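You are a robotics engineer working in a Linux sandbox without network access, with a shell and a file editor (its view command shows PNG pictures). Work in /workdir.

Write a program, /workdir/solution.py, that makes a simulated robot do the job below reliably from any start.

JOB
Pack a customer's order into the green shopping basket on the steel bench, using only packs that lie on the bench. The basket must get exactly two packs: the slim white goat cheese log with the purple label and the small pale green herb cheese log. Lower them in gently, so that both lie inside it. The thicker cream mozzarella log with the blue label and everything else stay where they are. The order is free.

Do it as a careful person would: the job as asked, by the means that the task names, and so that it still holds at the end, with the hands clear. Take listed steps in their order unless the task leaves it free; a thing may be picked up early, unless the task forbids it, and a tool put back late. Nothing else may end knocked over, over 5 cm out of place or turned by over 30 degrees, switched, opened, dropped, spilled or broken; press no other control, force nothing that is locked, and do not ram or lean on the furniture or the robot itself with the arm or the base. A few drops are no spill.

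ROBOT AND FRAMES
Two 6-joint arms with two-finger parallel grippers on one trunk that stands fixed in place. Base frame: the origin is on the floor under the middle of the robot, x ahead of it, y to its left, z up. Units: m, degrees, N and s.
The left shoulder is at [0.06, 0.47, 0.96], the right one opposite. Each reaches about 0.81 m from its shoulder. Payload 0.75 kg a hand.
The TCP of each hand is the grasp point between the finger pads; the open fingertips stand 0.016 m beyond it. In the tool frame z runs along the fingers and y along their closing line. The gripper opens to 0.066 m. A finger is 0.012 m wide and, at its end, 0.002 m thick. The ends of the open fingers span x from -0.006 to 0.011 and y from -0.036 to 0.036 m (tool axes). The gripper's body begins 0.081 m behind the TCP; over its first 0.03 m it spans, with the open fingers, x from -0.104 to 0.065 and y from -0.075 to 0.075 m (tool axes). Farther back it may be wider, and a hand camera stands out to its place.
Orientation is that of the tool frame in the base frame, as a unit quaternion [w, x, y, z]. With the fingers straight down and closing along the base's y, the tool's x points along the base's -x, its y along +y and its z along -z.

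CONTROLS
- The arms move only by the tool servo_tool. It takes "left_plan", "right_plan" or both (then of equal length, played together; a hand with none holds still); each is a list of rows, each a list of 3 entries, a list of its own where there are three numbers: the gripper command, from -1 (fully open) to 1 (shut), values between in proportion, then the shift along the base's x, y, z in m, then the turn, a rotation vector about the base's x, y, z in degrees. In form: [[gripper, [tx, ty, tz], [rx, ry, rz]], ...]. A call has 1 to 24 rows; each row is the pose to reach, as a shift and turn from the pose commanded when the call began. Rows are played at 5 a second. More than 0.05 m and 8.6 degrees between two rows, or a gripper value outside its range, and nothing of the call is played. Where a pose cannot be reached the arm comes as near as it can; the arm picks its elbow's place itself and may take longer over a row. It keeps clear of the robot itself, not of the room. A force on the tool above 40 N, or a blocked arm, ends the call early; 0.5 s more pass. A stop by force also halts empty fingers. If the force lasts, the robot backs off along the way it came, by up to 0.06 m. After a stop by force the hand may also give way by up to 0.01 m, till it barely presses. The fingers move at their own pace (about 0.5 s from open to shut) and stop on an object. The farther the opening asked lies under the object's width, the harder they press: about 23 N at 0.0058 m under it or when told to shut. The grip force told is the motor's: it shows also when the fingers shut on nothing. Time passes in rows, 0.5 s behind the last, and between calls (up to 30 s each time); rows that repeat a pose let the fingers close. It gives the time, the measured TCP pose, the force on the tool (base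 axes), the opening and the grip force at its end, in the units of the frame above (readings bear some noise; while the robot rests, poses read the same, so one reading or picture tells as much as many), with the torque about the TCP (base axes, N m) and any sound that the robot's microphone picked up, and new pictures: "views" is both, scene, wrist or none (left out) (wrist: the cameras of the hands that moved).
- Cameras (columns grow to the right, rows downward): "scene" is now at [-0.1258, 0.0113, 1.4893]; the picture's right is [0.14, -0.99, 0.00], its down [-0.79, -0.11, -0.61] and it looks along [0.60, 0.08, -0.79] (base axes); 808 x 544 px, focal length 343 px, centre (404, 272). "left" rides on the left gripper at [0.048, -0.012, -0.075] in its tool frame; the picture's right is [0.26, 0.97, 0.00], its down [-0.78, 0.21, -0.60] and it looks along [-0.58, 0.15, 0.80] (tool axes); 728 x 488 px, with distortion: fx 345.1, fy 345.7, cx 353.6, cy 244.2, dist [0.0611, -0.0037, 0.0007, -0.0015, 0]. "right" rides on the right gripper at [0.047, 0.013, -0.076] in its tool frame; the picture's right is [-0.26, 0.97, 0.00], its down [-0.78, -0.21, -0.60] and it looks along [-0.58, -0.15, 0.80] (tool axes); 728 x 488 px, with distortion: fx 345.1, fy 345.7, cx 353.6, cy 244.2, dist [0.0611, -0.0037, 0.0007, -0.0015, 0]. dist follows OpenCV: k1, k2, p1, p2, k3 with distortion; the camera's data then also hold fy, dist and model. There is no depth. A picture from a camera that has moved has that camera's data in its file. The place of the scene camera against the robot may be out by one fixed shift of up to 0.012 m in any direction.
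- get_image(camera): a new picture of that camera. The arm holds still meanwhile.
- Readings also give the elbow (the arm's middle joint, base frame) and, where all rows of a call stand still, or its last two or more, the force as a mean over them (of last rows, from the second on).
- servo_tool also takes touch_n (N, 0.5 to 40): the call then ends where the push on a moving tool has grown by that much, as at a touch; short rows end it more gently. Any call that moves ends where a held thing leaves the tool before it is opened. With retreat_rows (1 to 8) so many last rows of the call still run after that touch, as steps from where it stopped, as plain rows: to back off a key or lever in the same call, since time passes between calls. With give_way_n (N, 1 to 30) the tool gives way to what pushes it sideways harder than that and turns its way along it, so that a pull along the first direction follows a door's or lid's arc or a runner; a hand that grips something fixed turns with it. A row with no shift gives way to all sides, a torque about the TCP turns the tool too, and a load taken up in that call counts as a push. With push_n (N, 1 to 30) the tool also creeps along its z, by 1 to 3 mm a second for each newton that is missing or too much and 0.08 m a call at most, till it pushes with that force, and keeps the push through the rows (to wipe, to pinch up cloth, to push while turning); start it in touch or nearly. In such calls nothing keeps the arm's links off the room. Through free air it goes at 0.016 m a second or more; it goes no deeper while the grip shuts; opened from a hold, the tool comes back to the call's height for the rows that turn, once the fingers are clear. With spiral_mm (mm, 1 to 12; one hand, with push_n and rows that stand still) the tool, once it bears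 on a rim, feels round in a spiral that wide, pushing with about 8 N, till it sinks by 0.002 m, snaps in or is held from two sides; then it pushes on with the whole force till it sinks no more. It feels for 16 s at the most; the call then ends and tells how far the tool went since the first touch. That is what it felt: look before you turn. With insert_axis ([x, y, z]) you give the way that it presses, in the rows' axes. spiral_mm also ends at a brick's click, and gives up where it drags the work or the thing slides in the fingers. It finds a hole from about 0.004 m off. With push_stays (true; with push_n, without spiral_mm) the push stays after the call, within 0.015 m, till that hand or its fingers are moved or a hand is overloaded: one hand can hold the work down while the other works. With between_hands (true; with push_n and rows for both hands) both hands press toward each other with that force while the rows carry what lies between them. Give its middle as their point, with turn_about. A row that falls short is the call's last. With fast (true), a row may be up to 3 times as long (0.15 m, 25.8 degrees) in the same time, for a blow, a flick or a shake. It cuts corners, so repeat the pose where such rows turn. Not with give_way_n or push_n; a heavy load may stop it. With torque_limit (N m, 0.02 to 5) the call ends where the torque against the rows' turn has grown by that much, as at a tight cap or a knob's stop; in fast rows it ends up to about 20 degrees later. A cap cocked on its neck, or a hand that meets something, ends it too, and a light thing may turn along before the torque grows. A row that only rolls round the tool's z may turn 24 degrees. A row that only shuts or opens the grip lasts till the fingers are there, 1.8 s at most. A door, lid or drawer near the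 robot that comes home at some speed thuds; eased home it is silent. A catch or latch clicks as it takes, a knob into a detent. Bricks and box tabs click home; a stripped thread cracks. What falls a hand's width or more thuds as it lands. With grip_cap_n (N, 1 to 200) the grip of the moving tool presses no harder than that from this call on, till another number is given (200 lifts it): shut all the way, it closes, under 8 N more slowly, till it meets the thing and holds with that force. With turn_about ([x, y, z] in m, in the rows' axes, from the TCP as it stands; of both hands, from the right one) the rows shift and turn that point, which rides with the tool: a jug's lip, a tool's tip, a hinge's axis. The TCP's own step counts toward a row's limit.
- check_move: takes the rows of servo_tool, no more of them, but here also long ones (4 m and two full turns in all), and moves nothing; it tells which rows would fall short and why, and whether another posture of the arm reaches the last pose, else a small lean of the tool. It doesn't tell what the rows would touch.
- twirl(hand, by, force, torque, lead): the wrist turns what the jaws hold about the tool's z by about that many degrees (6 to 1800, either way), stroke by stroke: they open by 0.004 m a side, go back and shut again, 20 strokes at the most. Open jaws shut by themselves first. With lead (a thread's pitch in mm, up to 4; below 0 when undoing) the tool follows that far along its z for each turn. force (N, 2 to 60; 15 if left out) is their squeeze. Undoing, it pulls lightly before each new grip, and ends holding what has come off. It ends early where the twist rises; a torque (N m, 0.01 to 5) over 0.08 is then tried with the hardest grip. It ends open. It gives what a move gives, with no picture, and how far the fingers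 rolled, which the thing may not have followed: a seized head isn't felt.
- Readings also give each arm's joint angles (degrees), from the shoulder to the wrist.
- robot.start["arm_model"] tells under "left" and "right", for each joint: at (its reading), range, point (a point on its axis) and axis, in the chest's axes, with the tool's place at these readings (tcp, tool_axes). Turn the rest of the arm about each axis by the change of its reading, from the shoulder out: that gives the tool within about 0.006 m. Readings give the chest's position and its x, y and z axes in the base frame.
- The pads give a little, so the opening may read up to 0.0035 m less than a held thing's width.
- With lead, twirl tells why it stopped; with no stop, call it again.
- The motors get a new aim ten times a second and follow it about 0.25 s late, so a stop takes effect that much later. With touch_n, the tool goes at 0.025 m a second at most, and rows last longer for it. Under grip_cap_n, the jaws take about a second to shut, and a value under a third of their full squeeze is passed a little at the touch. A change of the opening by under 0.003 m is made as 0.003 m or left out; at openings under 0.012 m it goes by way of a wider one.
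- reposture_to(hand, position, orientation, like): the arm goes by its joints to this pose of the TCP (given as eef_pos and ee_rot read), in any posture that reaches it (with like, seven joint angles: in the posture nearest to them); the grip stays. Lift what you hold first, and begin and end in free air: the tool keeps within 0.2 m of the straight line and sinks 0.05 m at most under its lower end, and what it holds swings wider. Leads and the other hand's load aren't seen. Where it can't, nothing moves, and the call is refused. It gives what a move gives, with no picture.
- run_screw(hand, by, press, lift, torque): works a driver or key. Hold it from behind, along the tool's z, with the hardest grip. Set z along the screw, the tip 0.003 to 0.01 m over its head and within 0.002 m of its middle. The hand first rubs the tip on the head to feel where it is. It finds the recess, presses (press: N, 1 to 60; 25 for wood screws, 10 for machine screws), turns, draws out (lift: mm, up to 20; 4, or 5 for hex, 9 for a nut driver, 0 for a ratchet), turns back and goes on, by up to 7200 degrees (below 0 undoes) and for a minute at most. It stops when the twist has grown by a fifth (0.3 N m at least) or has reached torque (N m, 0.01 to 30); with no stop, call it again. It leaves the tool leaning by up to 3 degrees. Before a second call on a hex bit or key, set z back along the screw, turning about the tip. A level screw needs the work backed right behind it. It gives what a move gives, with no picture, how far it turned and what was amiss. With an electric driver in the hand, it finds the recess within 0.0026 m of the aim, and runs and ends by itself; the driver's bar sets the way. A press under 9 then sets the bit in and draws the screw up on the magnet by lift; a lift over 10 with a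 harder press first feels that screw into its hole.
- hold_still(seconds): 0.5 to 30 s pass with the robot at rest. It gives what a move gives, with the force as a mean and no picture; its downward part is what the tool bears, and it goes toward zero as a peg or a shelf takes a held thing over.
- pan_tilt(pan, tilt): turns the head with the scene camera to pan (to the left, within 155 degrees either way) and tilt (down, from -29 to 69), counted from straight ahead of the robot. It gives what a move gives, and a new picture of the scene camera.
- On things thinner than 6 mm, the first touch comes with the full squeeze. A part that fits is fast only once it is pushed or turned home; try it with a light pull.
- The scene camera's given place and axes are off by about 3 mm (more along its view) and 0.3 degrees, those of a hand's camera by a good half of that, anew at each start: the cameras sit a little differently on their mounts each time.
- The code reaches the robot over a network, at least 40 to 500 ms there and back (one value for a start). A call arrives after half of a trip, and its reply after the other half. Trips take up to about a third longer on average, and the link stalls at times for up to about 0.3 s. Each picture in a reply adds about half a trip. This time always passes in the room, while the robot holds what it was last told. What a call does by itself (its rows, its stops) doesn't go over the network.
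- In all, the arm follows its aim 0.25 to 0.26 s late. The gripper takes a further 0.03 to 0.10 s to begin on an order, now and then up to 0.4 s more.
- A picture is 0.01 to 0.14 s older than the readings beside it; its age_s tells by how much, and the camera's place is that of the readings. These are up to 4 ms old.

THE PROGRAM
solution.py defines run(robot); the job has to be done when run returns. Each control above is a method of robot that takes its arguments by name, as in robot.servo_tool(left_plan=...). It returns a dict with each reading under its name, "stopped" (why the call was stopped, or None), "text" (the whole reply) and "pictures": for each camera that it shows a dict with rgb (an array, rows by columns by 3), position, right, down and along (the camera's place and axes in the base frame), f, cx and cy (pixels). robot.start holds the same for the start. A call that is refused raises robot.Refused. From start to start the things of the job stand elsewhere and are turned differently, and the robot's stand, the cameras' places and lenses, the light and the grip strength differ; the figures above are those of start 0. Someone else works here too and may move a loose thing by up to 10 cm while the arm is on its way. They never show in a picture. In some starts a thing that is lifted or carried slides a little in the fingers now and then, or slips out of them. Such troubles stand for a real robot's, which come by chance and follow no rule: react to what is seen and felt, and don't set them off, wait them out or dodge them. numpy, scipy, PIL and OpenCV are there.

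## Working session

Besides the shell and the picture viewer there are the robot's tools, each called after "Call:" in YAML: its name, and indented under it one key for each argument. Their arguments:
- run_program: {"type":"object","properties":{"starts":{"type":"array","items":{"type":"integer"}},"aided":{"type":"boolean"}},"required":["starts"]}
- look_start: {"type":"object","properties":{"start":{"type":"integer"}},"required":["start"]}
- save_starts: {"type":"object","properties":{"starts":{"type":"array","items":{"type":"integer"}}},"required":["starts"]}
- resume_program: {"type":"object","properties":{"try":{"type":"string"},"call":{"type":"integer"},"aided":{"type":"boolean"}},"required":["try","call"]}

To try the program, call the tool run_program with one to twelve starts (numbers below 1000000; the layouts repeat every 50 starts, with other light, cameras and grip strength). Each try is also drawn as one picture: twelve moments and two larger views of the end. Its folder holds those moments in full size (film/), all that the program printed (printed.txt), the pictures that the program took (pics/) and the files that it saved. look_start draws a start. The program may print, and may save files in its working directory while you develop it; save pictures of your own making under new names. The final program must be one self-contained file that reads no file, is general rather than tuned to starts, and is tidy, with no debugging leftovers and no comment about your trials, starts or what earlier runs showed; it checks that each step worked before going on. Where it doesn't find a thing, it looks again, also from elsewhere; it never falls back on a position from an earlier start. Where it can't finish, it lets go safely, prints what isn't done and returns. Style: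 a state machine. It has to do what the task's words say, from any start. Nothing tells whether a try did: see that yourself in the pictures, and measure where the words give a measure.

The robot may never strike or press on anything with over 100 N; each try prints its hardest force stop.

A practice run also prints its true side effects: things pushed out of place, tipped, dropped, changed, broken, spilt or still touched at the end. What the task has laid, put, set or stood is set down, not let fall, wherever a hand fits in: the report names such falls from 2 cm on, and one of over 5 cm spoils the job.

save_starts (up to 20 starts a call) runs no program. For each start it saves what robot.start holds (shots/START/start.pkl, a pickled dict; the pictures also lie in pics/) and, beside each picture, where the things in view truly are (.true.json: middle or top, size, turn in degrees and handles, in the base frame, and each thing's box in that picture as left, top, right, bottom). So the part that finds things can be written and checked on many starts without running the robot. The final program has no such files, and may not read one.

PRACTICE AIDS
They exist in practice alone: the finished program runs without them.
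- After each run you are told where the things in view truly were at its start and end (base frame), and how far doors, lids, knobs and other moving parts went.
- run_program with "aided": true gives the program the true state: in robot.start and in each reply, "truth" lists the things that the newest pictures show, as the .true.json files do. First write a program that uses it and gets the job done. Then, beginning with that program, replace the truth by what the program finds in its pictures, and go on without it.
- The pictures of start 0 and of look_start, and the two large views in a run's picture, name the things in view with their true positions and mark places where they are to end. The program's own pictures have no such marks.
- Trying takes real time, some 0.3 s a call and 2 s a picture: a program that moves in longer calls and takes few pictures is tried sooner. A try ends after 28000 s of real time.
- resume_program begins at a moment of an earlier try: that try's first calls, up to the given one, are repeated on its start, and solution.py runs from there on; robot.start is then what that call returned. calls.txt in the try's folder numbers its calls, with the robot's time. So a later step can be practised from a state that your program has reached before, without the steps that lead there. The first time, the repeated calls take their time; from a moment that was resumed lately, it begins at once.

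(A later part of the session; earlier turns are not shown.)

Call:
run_program:
  starts: [20,21,22,23,24,25,26,27,28,29]
  aided: false

```text
start 20: the program ran to its end; ended at 240 s after 117 calls; force stops 0; side effects: none; picture: runs/024_start20/film.png
truly, at the start (base frame, m): goat log pack middle [0.368, 0.365, 0.821], turned 130.0 degrees; shopping basket middle [0.42, -0.07, 0.915], turned -90.0 degrees; herb log pack middle [0.343, -0.426, 0.821], turned 86.0 degrees; shopping basket right handle middle [0.421, -0.232, 1.034], turned to 90.0 degrees (shut 90.0, open -12.0); mozzarella log pack middle [0.39, -0.54, 0.825], turned 0.0 degrees; tub lid middle [0.575, -0.35, 0.885], turned -90.0 degrees; tub lid middle [0.57, -0.48, 0.851], turned -90.0 degrees; shopping basket left handle middle [0.421, 0.092, 1.034], turned to 90.0 degrees (shut 90.0, open -12.0); herb feta tub middle [0.57, -0.48, 0.826], turned -90.0 degrees; tub lid middle [0.58, -0.61, 0.86], turned -80.0 degrees; expired brined feta tub middle [0.575, -0.35, 0.843], turned -90.0 degrees; spare price tag middle [0.56, 0.47, 0.801], turned -90.0 degrees
truly, at the end (base frame, m): goat log pack middle [0.407, 0.018, 0.825], turned -180.0 degrees; shopping basket middle [0.42, -0.07, 0.915], turned -90.0 degrees; herb log pack middle [0.409, -0.148, 0.825], turned 91.0 degrees; mozzarella log pack middle [0.39, -0.54, 0.825], turned 0.0 degrees; shopping basket right handle middle [0.421, -0.232, 1.034], turned to 90.0 degrees (shut 90.0, open -12.0)
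truly, parts that move: shopping basket right handle turns from 90 (shut) to -12 (open) degrees: 90 at the start, 90 to 90 on the way, 90 at the end; shopping basket left handle turns from 90 (shut) to -12 (open) degrees: 90 at the start, 90 to 90 on the way, 90 at the end; deli scale tare button slides from 0 (shut) to 2 (open) mm: -0 at the start, -0 to -0 on the way, -0 at the end; sealer switch turns from -22 (shut) to 22 (open) degrees: -22 at the start, -22 to -22 on the way, -22 at the end; print button slides from 0 (shut) to 3 (open) mm: -0 at the start, -0 to -0 on the way, -0 at the end; printer switch turns from -22 (shut) to 22 (open) degrees: -22 at the start, -22 to -22 on the way, -22 at the end

start 21: the program ran to its end; ended at 257 s after 136 calls; force stops 0; side effects: none; picture: runs/024_start21/film.png
truly, at the start (base frame, m): goat log pack middle [0.411, 0.371, 0.821], turned 121.0 degrees; shopping basket middle [0.453, -0.036, 0.915], turned 1.0 degrees; herb log pack middle [0.351, -0.328, 0.821], turned 138.0 degrees; mozzarella log pack middle [0.39, -0.49, 0.825], turned 0.0 degrees; tub lid middle [0.57, -0.43, 0.851], turned -90.0 degrees; tub lid middle [0.58, -0.56, 0.86], turned -80.0 degrees; tub lid middle [0.575, -0.3, 0.885], turned -90.0 degrees; herb feta tub middle [0.57, -0.43, 0.826], turned -90.0 degrees; grated parmesan tub middle [0.58, -0.56, 0.831], turned -80.0 degrees; spare price tag middle [0.56, 0.52, 0.801], turned -90.0 degrees; fresh cut baby swiss wedge middle [0.578, 0.391, 0.818], turned -80.0 degrees; expired brined feta tub middle [0.575, -0.3, 0.843], turned -90.0 degrees; shopping basket left handle middle [0.291, -0.038, 1.034], turned to 90.0 degrees (shut 90.0, open -12.0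)
truly, at the end (base frame, m): goat log pack middle [0.369, -0.042, 0.825], turned -89.0 degrees; shopping basket middle [0.453, -0.036, 0.915], turned 1.0 degrees; herb log pack middle [0.494, -0.043, 0.825], turned -180.0 degrees; mozzarella log pack middle [0.39, -0.49, 0.825], turned 0.0 degrees
truly, parts that move: shopping basket left handle turns from 90 (shut) to -12 (open) degrees: 90 at the start, 90 to 90 on the way, 90 at the end; deli scale tare button slides from 0 (shut) to 2 (open) mm: -0 at the start, -0 to -0 on the way, -0 at the end; shopping basket right handle turns from 90 (shut) to -12 (open) degrees: 90 at the start, 90 to 90 on the way, 90 at the end; sealer switch turns from -22 (shut) to 22 (open) degrees: -22 at the start, -22 to -22 on the way, -22 at the end; printer lid turns from 0 (shut) to 80 (open) degrees: -0 at the start, -0 to -0 on the way, -0 at the end

start 22: the program ran to its end; ended at 302 s after 138 calls; force stops 0; side effects: none; picture: runs/024_start22/film.png
truly, at the start (base frame, m): goat log pack middle [0.426, 0.321, 0.821], turned 176.0 degrees; shopping basket middle [0.429, -0.105, 0.915], turned -4.0 degrees; herb log pack middle [0.385, -0.403, 0.821], turned -36.0 degrees; mozzarella log pack middle [0.39, -0.54, 0.825], turned 0.0 degrees; shopping basket left handle middle [0.268, -0.092, 1.034], turned to 90.0 degrees (shut 90.0, open -12.0); tub lid middle [0.575, -0.35, 0.885], turned -90.0 degrees; tub lid middle [0.57, -0.48, 0.851], turned -90.0 degrees; herb feta tub middle [0.57, -0.48, 0.826], turned -90.0 degrees; tub lid middle [0.58, -0.61, 0.86], turned -80.0 degrees; expired brined feta tub middle [0.575, -0.35, 0.843], turned -90.0 degrees; spare price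 tag middle [0.56, 0.47, 0.801], turned -90.0 degrees
truly, at the end (base frame, m): goat log pack middle [0.35, -0.096, 0.825], turned 87.0 degrees; shopping basket middle [0.429, -0.105, 0.915], turned -4.0 degrees; herb log pack middle [0.457, -0.099, 0.825], turned -61.0 degrees; mozzarella log pack middle [0.39, -0.54, 0.825], turned 0.0 degrees
truly, parts that move: shopping basket left handle turns from 90 (shut) to -12 (open) degrees: 90 at the start, 90 to 90 on the way, 90 at the end; deli scale tare button slides from 0 (shut) to 2 (open) mm: -0 at the start, -0 to -0 on the way, -0 at the end; shopping basket right handle turns from 90 (shut) to -12 (open) degrees: 90 at the start, 90 to 90 on the way, 90 at the end; sealer switch turns from -22 (shut) to 22 (open) degrees: -22 at the start, -22 to -22 on the way, -22 at the end; print button slides from 0 (shut) to 3 (open) mm: -0 at the start, -0 to -0 on the way, -0 at the end; printer switch turns from -22 (shut) to 22 (open) degrees: -22 at the start, -22 to -22 on the way, -22 at the end; printer lid turns from 0 (shut) to 80 (open) degrees: -0 at the start, -0 to -0 on the way, -0 at the end

start 23: the program ran to its end; ended at 354 s after 183 calls; force stops 0; side effects: none; picture: runs/024_start23/film.png
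truly, at the start (base frame, m): goat log pack middle [0.457, 0.365, 0.821], turned -130.0 degrees; shopping basket middle [0.47, -0.07, 0.915], turned -90.0 degrees; herb log pack middle [0.482, -0.438, 0.821], turned 146.0 degrees; shopping basket right handle middle [0.471, -0.232, 1.034], turned to 90.0 degrees (shut 90.0, open -12.0); mozzarella log pack middle [0.44, -0.54, 0.825], turned 0.0 degrees; shopping basket left handle middle [0.471, 0.092, 1.034], turned to 90.0 degrees (shut 90.0, open -12.0); tub lid middle [0.625, -0.35, 0.885], turned -90.0 degrees; tub lid middle [0.62, -0.48, 0.851], turned -90.0 degrees
truly, at the end (base frame, m): goat log pack middle [0.481, -0.134, 0.825], turned 53.0 degrees; shopping basket middle [0.471, -0.071, 0.915], turned -90.0 degrees; herb log pack middle [0.46, -0.036, 0.825], turned -141.0 degrees; mozzarella log pack middle [0.44, -0.54, 0.825], turned 0.0 degrees; shopping basket right handle middle [0.472, -0.233, 1.034], turned to 90.0 degrees (shut 90.0, open -12.0)
truly, parts that move: shopping basket right handle turns from 90 (shut) to -12 (open) degrees: 90 at the start, 90 to 90 on the way, 90 at the end; shopping basket left handle turns from 90 (shut) to -12 (open) degrees: 90 at the start, 90 to 90 on the way, 90 at the end; deli scale tare button slides from 0 (shut) to 2 (open) mm: -0 at the start, -0 to -0 on the way, -0 at the end; print button slides from 0 (shut) to 3 (open) mm: -0 at the start, -0 to -0 on the way, -0 at the end; sealer switch turns from -22 (shut) to 22 (open) degrees: -22 at the start, -22 to -22 on the way, -22 at the end; printer switch turns from -22 (shut) to 22 (open) degrees: -22 at the start, -22 to -22 on the way, -22 at the end
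Setback: a move stopped in row 6 (right hand): the held thing left the tool; the commanded pose is now the measured one.
Setback: the right hand came down on something.

start 24: the program ran to its end; ended at 261 s after 117 calls; force stops 0; side effects: none; picture: runs/024_start24/film.png
truly, at the start (base frame, m): goat log pack middle [0.472, 0.394, 0.821], turned -71.0 degrees; shopping basket middle [0.47, 0.03, 0.915], turned -90.0 degrees; herb log pack middle [0.442, -0.307, 0.821], turned -173.0 degrees; shopping basket left handle middle [0.471, 0.192, 1.034], turned to 90.0 degrees (shut 90.0, open -12.0); mozzarella log pack middle [0.44, -0.44, 0.825], turned 0.0 degrees; shopping basket right handle middle [0.471, -0.132, 1.034], turned to 90.0 degrees (shut 90.0, open -12.0); tub lid middle [0.63, -0.51, 0.86], turned -80.0 degrees
truly, at the end (base frame, m): goat log pack middle [0.464, 0.092, 0.825], turned -133.0 degrees; shopping basket middle [0.47, 0.03, 0.915], turned -90.0 degrees; herb log pack middle [0.445, -0.062, 0.825], turned 177.0 degrees; mozzarella log pack middle [0.44, -0.44, 0.825], turned 0.0 degrees
truly, parts that move: shopping basket left handle turns from 90 (shut) to -12 (open) degrees: 90 at the start, 90 to 90 on the way, 90 at the end; shopping basket right handle turns from 90 (shut) to -12 (open) degrees: 90 at the start, 90 to 90 on the way, 90 at the end; sealer switch turns from -22 (shut) to 22 (open) degrees: -22 at the start, -22 to -22 on the way, -22 at the end; deli scale tare button slides from 0 (shut) to 2 (open) mm: -0 at the start, -0 to -0 on the way, -0 at the end; print button slides from 0 (shut) to 3 (open) mm: -0 at the start, -0 to -0 on the way, -0 at the end; printer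 switch turns from -22 (shut) to 22 (open) degrees: -22 at the start, -22 to -22 on the way, -22 at the end

start 25: the program ran to its end; ended at 204 s after 117 calls; force stops 0; side effects: none; picture: runs/024_start25/film.png
truly, at the start (base frame, m): goat log pack middle [0.344, 0.327, 0.821], turned -51.0 degrees; shopping basket middle [0.42, -0.02, 0.915], turned -90.0 degrees; herb log pack middle [0.348, -0.345, 0.821], turned 122.0 degrees; shopping basket right handle middle [0.421, -0.182, 1.034], turned to 90.0 degrees (shut 90.0, open -12.0); mozzarella log pack middle [0.39, -0.49, 0.825], turned 0.0 degrees; shopping basket left handle middle [0.421, 0.142, 1.034], turned to 90.0 degrees (shut 90.0, open -12.0); tub lid middle [0.57, -0.43, 0.851], turned -90.0 degrees; tub lid middle [0.58, -0.56, 0.86], turned -80.0 degrees; tub lid middle [0.575, -0.3, 0.885], turned -90.0 degrees; herb feta tub middle [0.57, -0.43, 0.826], turned -90.0 degrees; grated parmesan tub middle [0.58, -0.56, 0.831], turned -80.0 degrees; spare price tag middle [0.56, 0.52, 0.801], turned -90.0 degrees
truly, at the end (base frame, m): goat log pack middle [0.413, 0.045, 0.825], turned -92.0 degrees; shopping basket middle [0.42, -0.02, 0.915], turned -90.0 degrees; herb log pack middle [0.404, -0.097, 0.825], turned 179.0 degrees; mozzarella log pack middle [0.39, -0.49, 0.825], turned 0.0 degrees; shopping basket right handle middle [0.421, -0.182, 1.034], turned to 90.0 degrees (shut 90.0, open -12.0)
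truly, parts that move: shopping basket right handle turns from 90 (shut) to -12 (open) degrees: 90 at the start, 90 to 90 on the way, 90 at the end; shopping basket left handle turns from 90 (shut) to -12 (open) degrees: 90 at the start, 90 to 90 on the way, 90 at the end; deli scale tare button slides from 0 (shut) to 2 (open) mm: -0 at the start, -0 to -0 on the way, -0 at the end; sealer switch turns from -22 (shut) to 22 (open) degrees: -22 at the start, -22 to -22 on the way, -22 at the end; print button slides from 0 (shut) to 3 (open) mm: -0 at the start, -0 to -0 on the way, -0 at the end; printer switch turns from -22 (shut) to 22 (open) degrees: -22 at the start, -22 to -22 on the way, -22 at the end

start 26: the program ran to its end; ended at 266 s after 131 calls; force stops 0; side effects: none; picture: runs/024_start26/film.png
truly, at the start (base frame, m): goat log pack middle [0.393, 0.303, 0.821], turned 145.0 degrees; shopping basket middle [0.387, 0.058, 0.915], turned -2.0 degrees; herb log pack middle [0.283, -0.206, 0.821], turned 175.0 degrees; shopping basket left handle middle [0.225, 0.065, 1.034], turned to 90.0 degrees (shut 90.0, open -12.0); mozzarella log pack middle [0.39, -0.39, 0.825], turned 0.0 degrees; shopping basket right handle middle [0.549, 0.053, 1.034], turned to 90.0 degrees (shut 90.0, open -12.0); tub lid middle [0.58, -0.46, 0.86], turned -80.0 degrees; tub lid middle [0.57, -0.6, 0.858], turned -90.0 degrees; tub lid middle [0.57, -0.33, 0.851], turned -90.0 degrees; grated parmesan tub middle [0.58, -0.46, 0.831], turned -80.0 degrees; mixed olive tub middle [0.57, -0.6, 0.83], turned -90.0 degrees; herb feta tub middle [0.57, -0.33, 0.826], turned -90.0 degrees
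truly, at the end (base frame, m): goat log pack middle [0.411, 0.051, 0.825], turned -130.0 degrees; shopping basket middle [0.387, 0.058, 0.915], turned -2.0 degrees; herb log pack middle [0.303, 0.026, 0.825], turned -89.0 degrees; mozzarella log pack middle [0.39, -0.39, 0.825], turned 0.0 degrees
truly, parts that move: shopping basket left handle turns from 90 (shut) to -12 (open) degrees: 90 at the start, 90 to 90 on the way, 90 at the end; shopping basket right handle turns from 90 (shut) to -12 (open) degrees: 90 at the start, 90 to 90 on the way, 90 at the end; sealer switch turns from -22 (shut) to 22 (open) degrees: -22 at the start, -22 to -22 on the way, -22 at the end; deli scale tare button slides from 0 (shut) to 2 (open) mm: -0 at the start, -0 to -0 on the way, -0 at the end; printer switch turns from -22 (shut) to 22 (open) degrees: -22 at the start, -22 to -22 on the way, -22 at the end
Setback: the goat cheese log isn't under the hand.

start 27: the program ran to its end; ended at 226 s after 117 calls; force stops 0; side effects: none; picture: runs/024_start27/film.png
truly, at the start (base frame, m): goat log pack middle [0.374, 0.345, 0.821], turned -11.0 degrees; shopping basket middle [0.42, 0.03, 0.915], turned -90.0 degrees; herb log pack middle [0.323, -0.259, 0.821], turned -148.0 degrees; shopping basket left handle middle [0.421, 0.192, 1.034], turned to 90.0 degrees (shut 90.0, open -12.0); mozzarella log pack middle [0.39, -0.44, 0.825], turned 0.0 degrees; shopping basket right handle middle [0.421, -0.132, 1.034], turned to 90.0 degrees (shut 90.0, open -12.0); tub lid middle [0.58, -0.51, 0.86], turned -80.0 degrees; tub lid middle [0.57, -0.38, 0.851], turned -90.0 degrees; grated parmesan tub middle [0.58, -0.51, 0.831], turned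 -80.0 degrees; herb feta tub middle [0.57, -0.38, 0.826], turned -90.0 degrees; tub lid middle [0.57, -0.65, 0.858], turned -90.0 degrees; tub lid middle [0.575, -0.25, 0.885], turned -90.0 degrees
truly, at the end (base frame, m): goat log pack middle [0.409, 0.096, 0.825], turned -91.0 degrees; shopping basket middle [0.42, 0.03, 0.915], turned -90.0 degrees; herb log pack middle [0.408, -0.04, 0.825], turned -179.0 degrees; mozzarella log pack middle [0.39, -0.44, 0.825], turned 0.0 degrees; shopping basket left handle middle [0.421, 0.192, 1.034], turned to 90.0 degrees (shut 90.0, open -12.0)
truly, parts that move: shopping basket left handle turns from 90 (shut) to -12 (open) degrees: 90 at the start, 90 to 90 on the way, 90 at the end; shopping basket right handle turns from 90 (shut) to -12 (open) degrees: 90 at the start, 90 to 90 on the way, 90 at the end; sealer switch turns from -22 (shut) to 22 (open) degrees: -22 at the start, -22 to -22 on the way, -22 at the end; deli scale tare button slides from 0 (shut) to 2 (open) mm: -0 at the start, -0 to -0 on the way, -0 at the end; print button slides from 0 (shut) to 3 (open) mm: -0 at the start, -0 to -0 on the way, -0 at the end; printer switch turns from -22 (shut) to 22 (open) degrees: -22 at the start, -22 to -22 on the way, -22 at the end

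start 28: the program ran to its end; ended at 250 s after 117 calls; force stops 0; side effects: none; picture: runs/024_start28/film.png
truly, at the start (base frame, m): goat log pack middle [0.422, 0.357, 0.821], turned -159.0 degrees; shopping basket middle [0.35, -0.026, 0.915], turned 90.0 degrees; herb log pack middle [0.378, -0.358, 0.821], turned -177.0 degrees; shopping basket left handle middle [0.35, -0.188, 1.034], turned to 90.0 degrees (shut 90.0, open -12.0); mozzarella log pack middle [0.39, -0.49, 0.825], turned 0.0 degrees; shopping basket right handle middle [0.348, 0.136, 1.034], turned to 90.0 degrees (shut 90.0, open -12.0); tub lid middle [0.57, -0.43, 0.851], turned -90.0 degrees; tub lid middle [0.58, -0.56, 0.86], turned -80.0 degrees; tub lid middle [0.575, -0.3, 0.885], turned -90.0 degrees; herb feta tub middle [0.57, -0.43, 0.826], turned -90.0 degrees; grated parmesan tub middle [0.58, -0.56, 0.831], turned -80.0 degrees; spare price tag middle [0.56, 0.52, 0.801], turned -90.0 degrees
truly, at the end (base frame, m): goat log pack middle [0.342, 0.044, 0.825], turned -141.0 degrees; shopping basket middle [0.35, -0.026, 0.915], turned 90.0 degrees; herb log pack middle [0.34, -0.108, 0.825], turned -90.0 degrees; mozzarella log pack middle [0.39, -0.49, 0.825], turned 0.0 degrees; shopping basket left handle middle [0.35, -0.188, 1.034], turned to 90.0 degrees (shut 90.0, open -12.0)
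truly, parts that move: shopping basket left handle turns from 90 (shut) to -12 (open) degrees: 90 at the start, 90 to 90 on the way, 90 at the end; shopping basket right handle turns from 90 (shut) to -12 (open) degrees: 90 at the start, 90 to 90 on the way, 90 at the end; deli scale tare button slides from 0 (shut) to 2 (open) mm: -0 at the start, -0 to -0 on the way, -0 at the end; sealer switch turns from -22 (shut) to 22 (open) degrees: -22 at the start, -22 to -22 on the way, -22 at the end

start 29: the program ran to its end; ended at 341 s after 186 calls; force stops 0; side effects: none; picture: runs/024_start29/film.png
truly, at the start (base frame, m): goat log pack middle [0.313, 0.285, 0.821], turned 53.0 degrees; shopping basket middle [0.42, -0.02, 0.915], turned -90.0 degrees; herb log pack middle [0.308, -0.362, 0.821], turned 16.0 degrees; shopping basket right handle middle [0.421, -0.182, 1.034], turned to 90.0 degrees (shut 90.0, open -12.0); mozzarella log pack middle [0.39, -0.49, 0.825], turned 0.0 degrees; shopping basket left handle middle [0.421, 0.142, 1.034], turned to 90.0 degrees (shut 90.0, open -12.0); tub lid middle [0.57, -0.43, 0.851], turned -90.0 degrees; tub lid middle [0.58, -0.56, 0.86], turned -80.0 degrees; tub lid middle [0.575, -0.3, 0.885], turned -90.0 degrees; herb feta tub middle [0.57, -0.43, 0.826], turned -90.0 degrees; grated parmesan tub middle [0.58, -0.56, 0.831], turned -80.0 degrees; spare price tag middle [0.56, 0.52, 0.801], turned -90.0 degrees
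truly, at the end (base frame, m): goat log pack middle [0.415, 0.054, 0.825], turned -47.0 degrees; shopping basket middle [0.42, -0.02, 0.915], turned -90.0 degrees; herb log pack middle [0.408, -0.092, 0.825], turned -38.0 degrees; mozzarella log pack middle [0.39, -0.49, 0.825], turned 0.0 degrees; shopping basket right handle middle [0.421, -0.182, 1.034], turned to 90.0 degrees (shut 90.0, open -12.0)
truly, parts that move: shopping basket right handle turns from 90 (shut) to -12 (open) degrees: 90 at the start, 90 to 90 on the way, 90 at the end; shopping basket left handle turns from 90 (shut) to -12 (open) degrees: 90 at the start, 90 to 90 on the way, 90 at the end; deli scale tare button slides from 0 (shut) to 2 (open) mm: -0 at the start, -0 to -0 on the way, -0 at the end; sealer switch turns from -22 (shut) to 22 (open) degrees: -22 at the start, -22 to -22 on the way, -22 at the end; print button slides from 0 (shut) to 3 (open) mm: -0 at the start, -0 to -0 on the way, -0 at the end; printer switch turns from -22 (shut) to 22 (open) degrees: -22 at the start, -22 to -22 on the way, -22 at the end
Setback: the herb cheese log isn't under the hand.
Setback: a move stopped in row 8 (right hand): the held thing left the tool; the commanded pose is now the measured one.
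Setback: a move stopped in row 6 (left hand): the held thing left the tool; the commanded pose is now the measured one.
```

View /workdir/runs/024_start23/film.png

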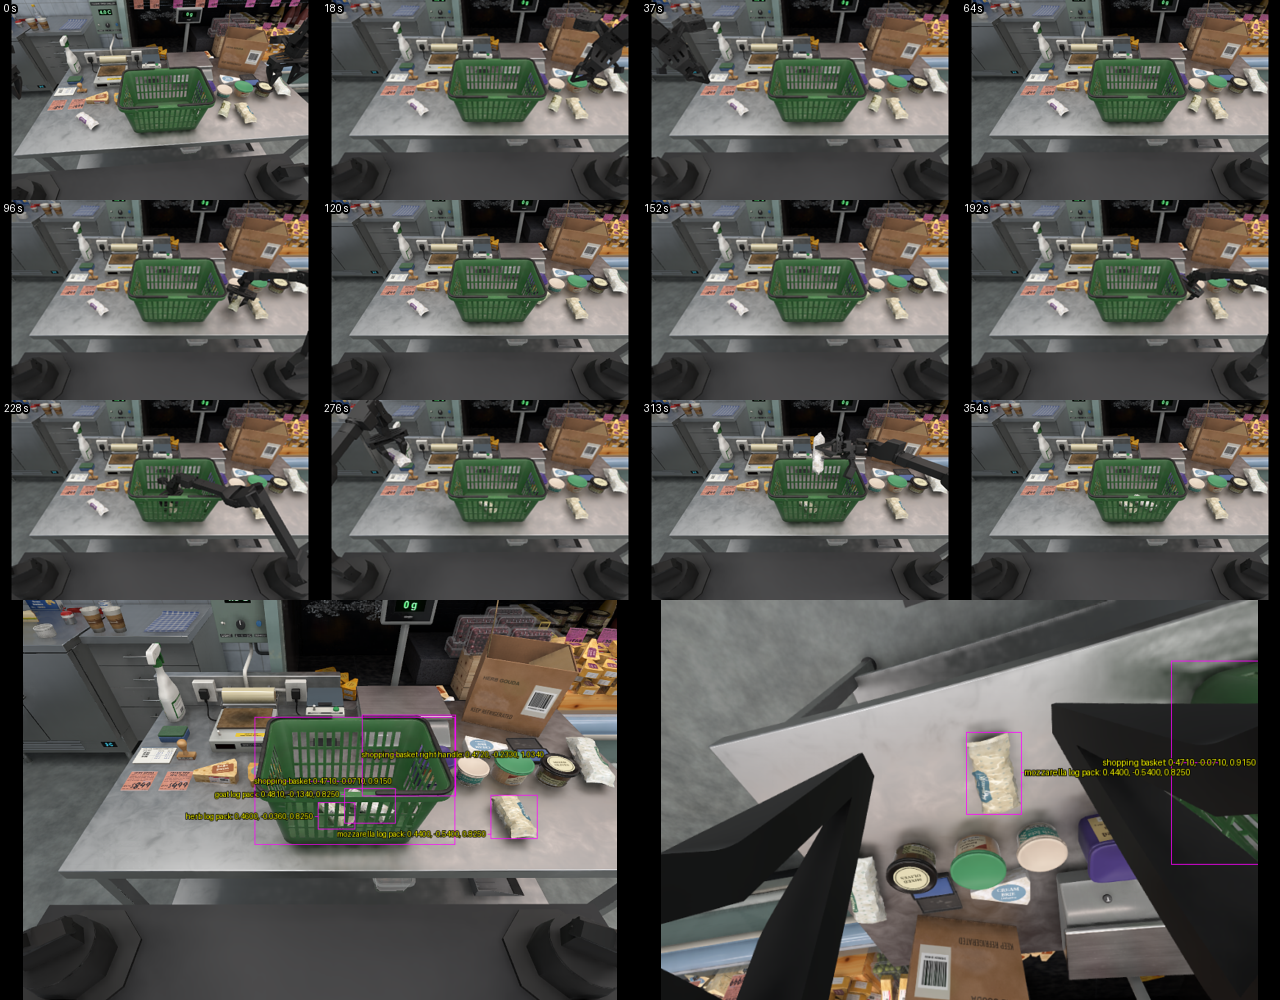

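View /workdir/runs/024_start29/film.png

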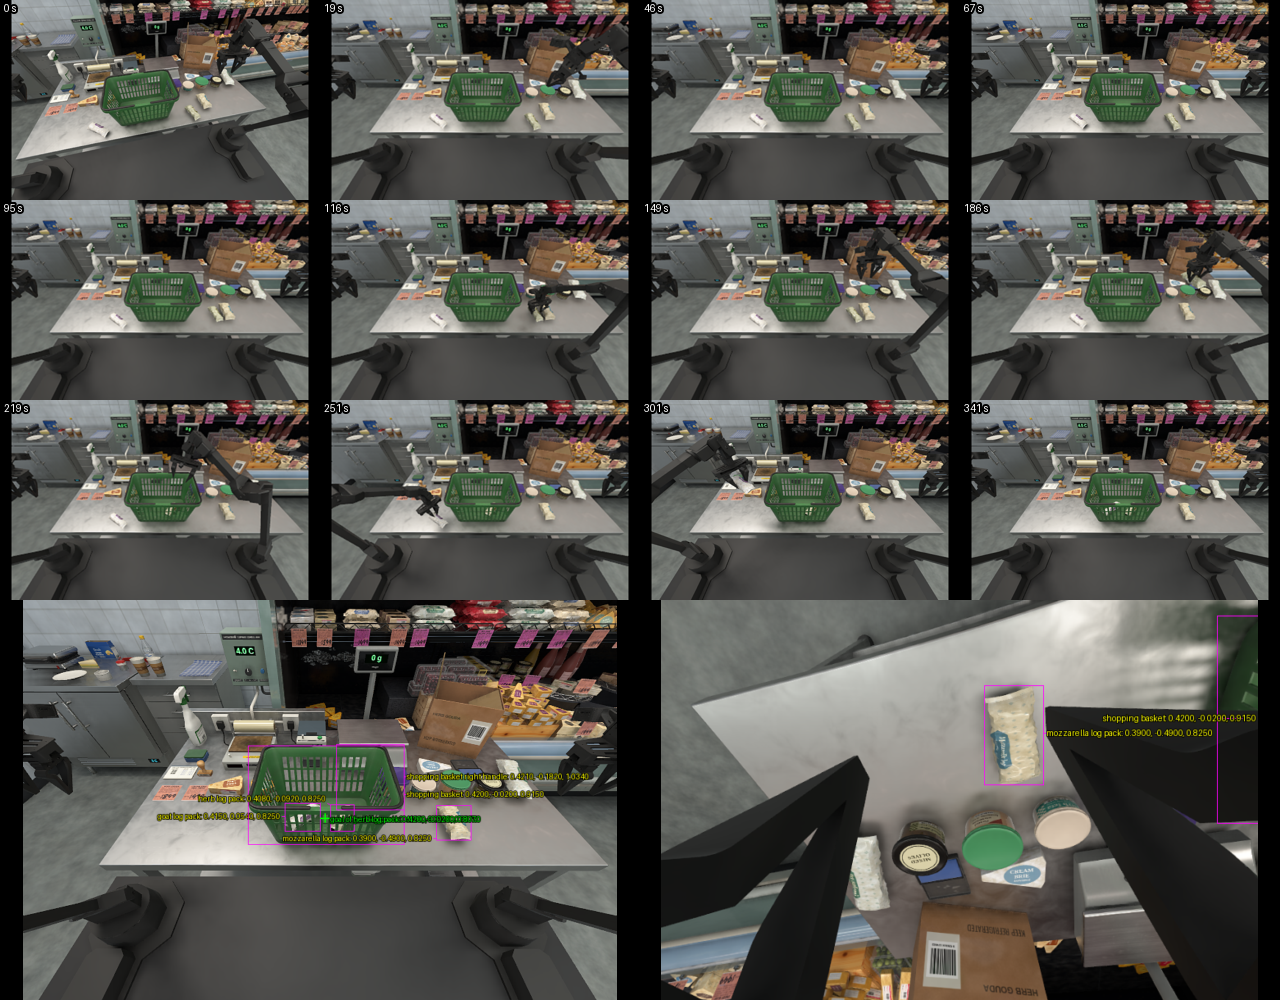

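```bash
cd /workdir && ls runs/024_start23 runs/024_start23/pics | head -120 | tr '\n' ' '; echo; cat runs/024_start23/calls.txt | sed -n 55,125p | tr '\n' ';'
```

```text
runs/024_start23: calls.txt film film.png pics printed.txt solution.py  runs/024_start23/pics: 000_left.json 000_left.png 000_right.json 000_right.png 000_scene.json 000_scene.png 003_scene.json 003_scene.png 004_scene.json 004_scene.png 006_right.json 006_right.png 008_right.json 008_right.png 011_right.json 011_right.png 013_right.json 013_right.png 015_right.json 015_right.png 018_right.json 018_right.png 020_right.json 020_right.png 022_right.json 022_right.png 026_left.json 026_left.png 028_left.json 028_left.png 031_left.json 031_left.png 033_left.json 033_left.png 035_left.json 035_left.png 038_left.json 038_left.png 040_left.json 040_left.png 042_left.json 042_left.png 047_right.json 047_right.png 051_left.json 051_left.png 053_scene.json 053_scene.png 057_right.json 057_right.png 060_right.json 060_right.png 063_right.json 063_right.png 071_right.json 071_right.png 073_right.json 073_right.png 085_right.json 085_right.png 087_scene.json 087_scene.png 091_right.json 091_right.png 093_right.json 093_right.png 103_right.json 103_right.png 107_right.json 107_right.png 109_scene.json 109_scene.png 113_right.json 113_right.png 115_right.json 115_right.png 118_right.json 118_right.png 125_right.json 125_right.png 127_right.json 127_right.png 130_right.json 130_right.png 131_scene.json 131_scene.png 133_right.json 133_right.png 134_scene.json 134_scene.png 136_right.json 136_right.png 141_right.json 141_right.png 148_left.json 148_left.png 150_scene.json 150_scene.png 153_left.json 153_left.png 155_left.json 155_left.png 159_left.json 159_left.png 165_left.json 165_left.png 167_left.json 167_left.png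 170_left.json 170_left.png 175_left.json 
55 89.4 s servo_tool;56 90.8 s servo_tool;57 92.2 s servo_tool;58 95.5 s servo_tool;59 95.6 s get_image;60 97.5 s servo_tool;61 97.6 s get_image;62 100.7 s servo_tool;63 101.9 s servo_tool;64 103.1 s servo_tool;65 105.0 s servo_tool;66 106.6 s servo_tool;67 109.4 s servo_tool;68 112.0 s servo_tool;69 114.7 s servo_tool;70 114.7 s get_image;71 117.4 s servo_tool;72 119.6 s get_image;73 134.0 s servo_tool;74 136.8 s servo_tool;75 136.9 s get_image;76 139.7 s servo_tool;77 139.8 s get_image;78 141.6 s servo_tool;79 142.8 s servo_tool;80 144.0 s servo_tool;81 145.2 s servo_tool;82 148.8 s servo_tool;83 151.7 s servo_tool;84 154.6 s servo_tool;85 154.7 s get_image;86 157.5 s servo_tool;87 162.3 s servo_tool;88 162.3 s get_image;89 164.8 s servo_tool;90 167.1 s get_image;91 181.9 s servo_tool;92 184.7 s servo_tool;93 184.8 s get_image;94 187.5 s servo_tool;95 187.6 s get_image;96 189.2 s servo_tool;97 190.7 s servo_tool;98 190.8 s get_image;99 192.4 s servo_tool;100 194.0 s servo_tool;101 195.4 s servo_tool;102 197.0 s servo_tool;103 200.0 s servo_tool;104 200.0 s get_image;105 202.4 s servo_tool;106 202.5 s get_image;107 206.7 s servo_tool;108 206.7 s get_image;109 207.1 s get_image;110 215.3 s servo_tool;111 215.4 s get_image;112 215.8 s get_image;113 220.2 s servo_tool;114 220.3 s get_image;115 222.0 s servo_tool;116 223.4 s servo_tool;117 224.6 s servo_tool;118 225.9 s servo_tool;119 226.0 s get_image;120 227.8 s servo_tool;121 232.0 s servo_tool;122 236.2 s servo_tool;123 240.7 s servo_tool;124 240.7 s get_image;125 245.2 s servo_tool;
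```

```bash
cd /workdir && python3 - <<'E'
import cv2,numpy as np
d='runs/024_start23/pics/'
fs=['060_right','063_right','073_right','085_right','091_right','093_right','103_right','107_right','109_scene']
import os
print(sorted(f for f in os.listdir(d) if f.endswith('png'))[20:40])
ims=[]
for f in fs:
    im=cv2.resize(cv2.imread(d+f+'.png'),(546,366)); cv2.putText(im,f,(5,20),0,0.7,(0,255,255),2); ims.append(im)
cv2.imwrite('pics/m23.png',np.vstack([np.hstack(ims[i:i+3]) for i in (0,3,6)]))
E
```

```text
['042_left.png', '047_right.png', '051_left.png', '053_scene.png', '057_right.png', '060_right.png', '063_right.png', '071_right.png', '073_right.png', '085_right.png', '087_scene.png', '091_right.png', '093_right.png', '103_right.png', '107_right.png', '109_scene.png', '113_right.png', '115_right.png', '118_right.png', '125_right.png']
```

View /workdir/pics/m23.png

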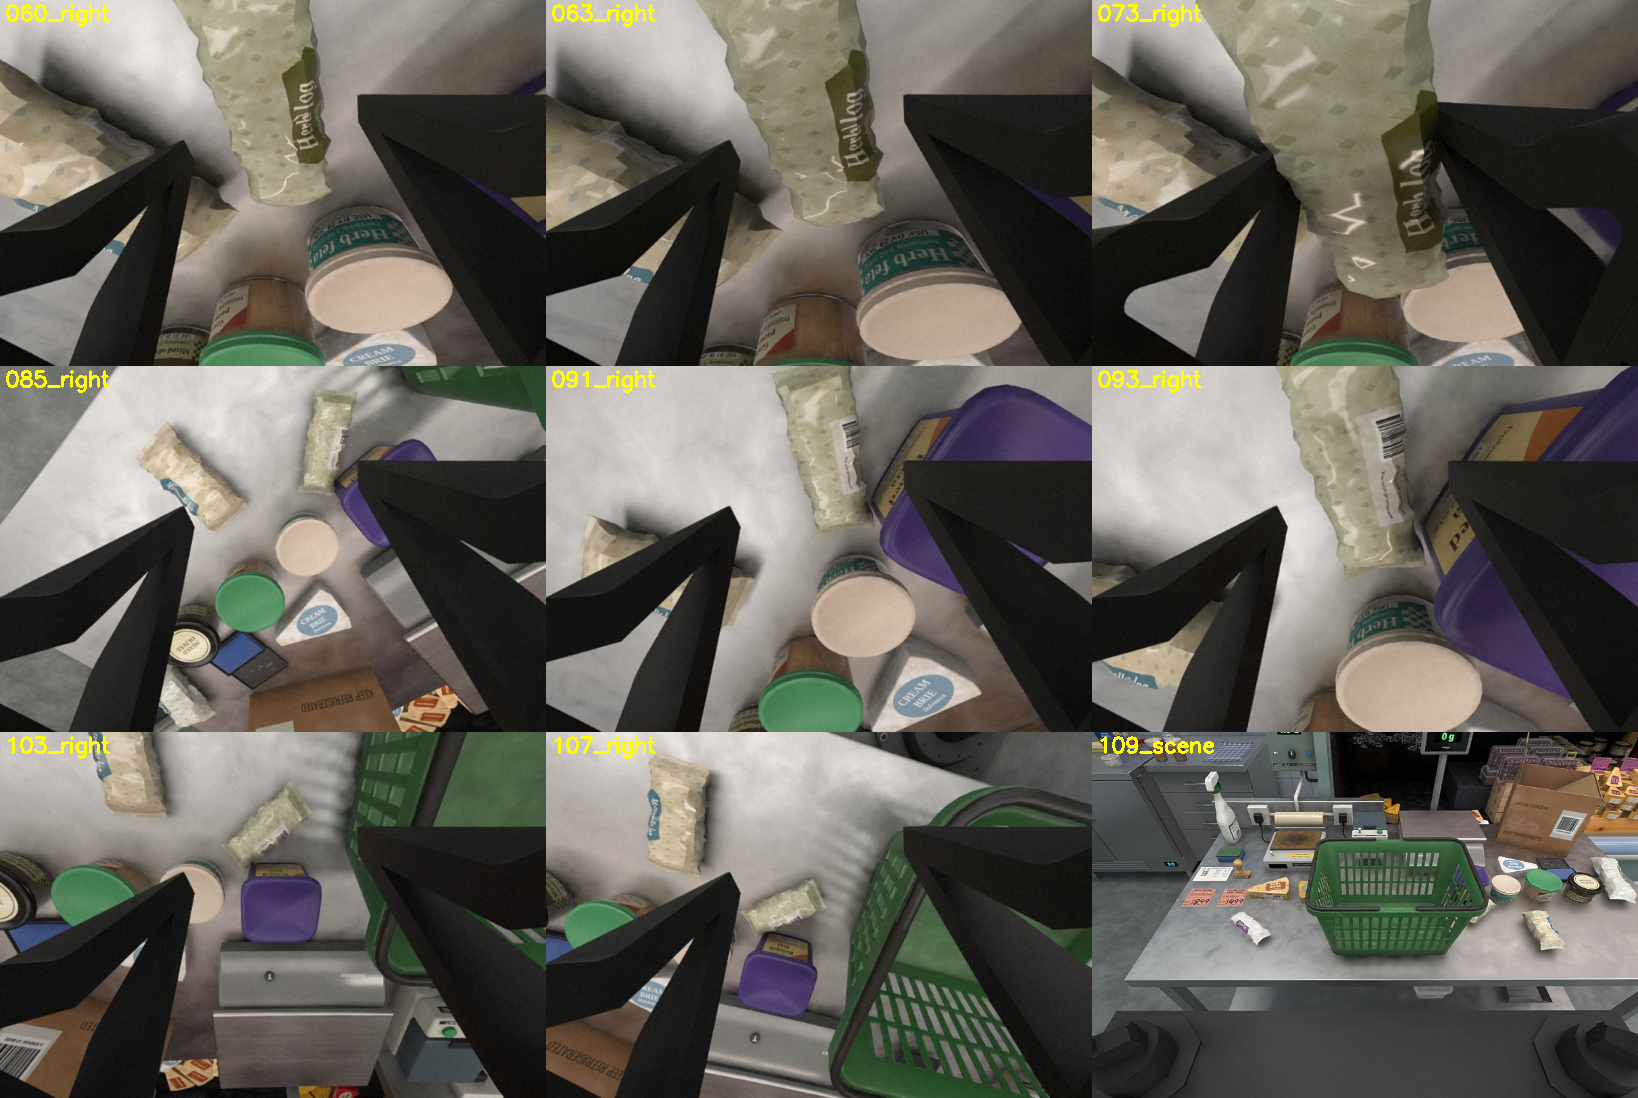

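```bash
cd /workdir && cat > dev/ends.py <<'E'
import cv2,numpy as np,glob,sys,os
ims=[]
for d in sorted(glob.glob('/workdir/runs/'+sys.argv[1]),key=lambda d:int(d.split('start')[1])):
    f=sorted(f for f in glob.glob(d+'/pics/*.png') if 'scene' not in f)[-1]
    im=cv2.resize(cv2.imread(f),(437,293),interpolation=cv2.INTER_AREA); cv2.putText(im,os.path.basename(d),(5,20),0,0.6,(0,255,255),2); ims.append(im)
while len(ims)%4: ims.append(np.zeros_like(ims[0]))
cv2.imwrite('/workdir/pics/ends.png',np.vstack([np.hstack(ims[i:i+4]) for i in range(0,len(ims),4)]))
E
python3 dev/ends.py '024_*'
```

```text
(no output)
```

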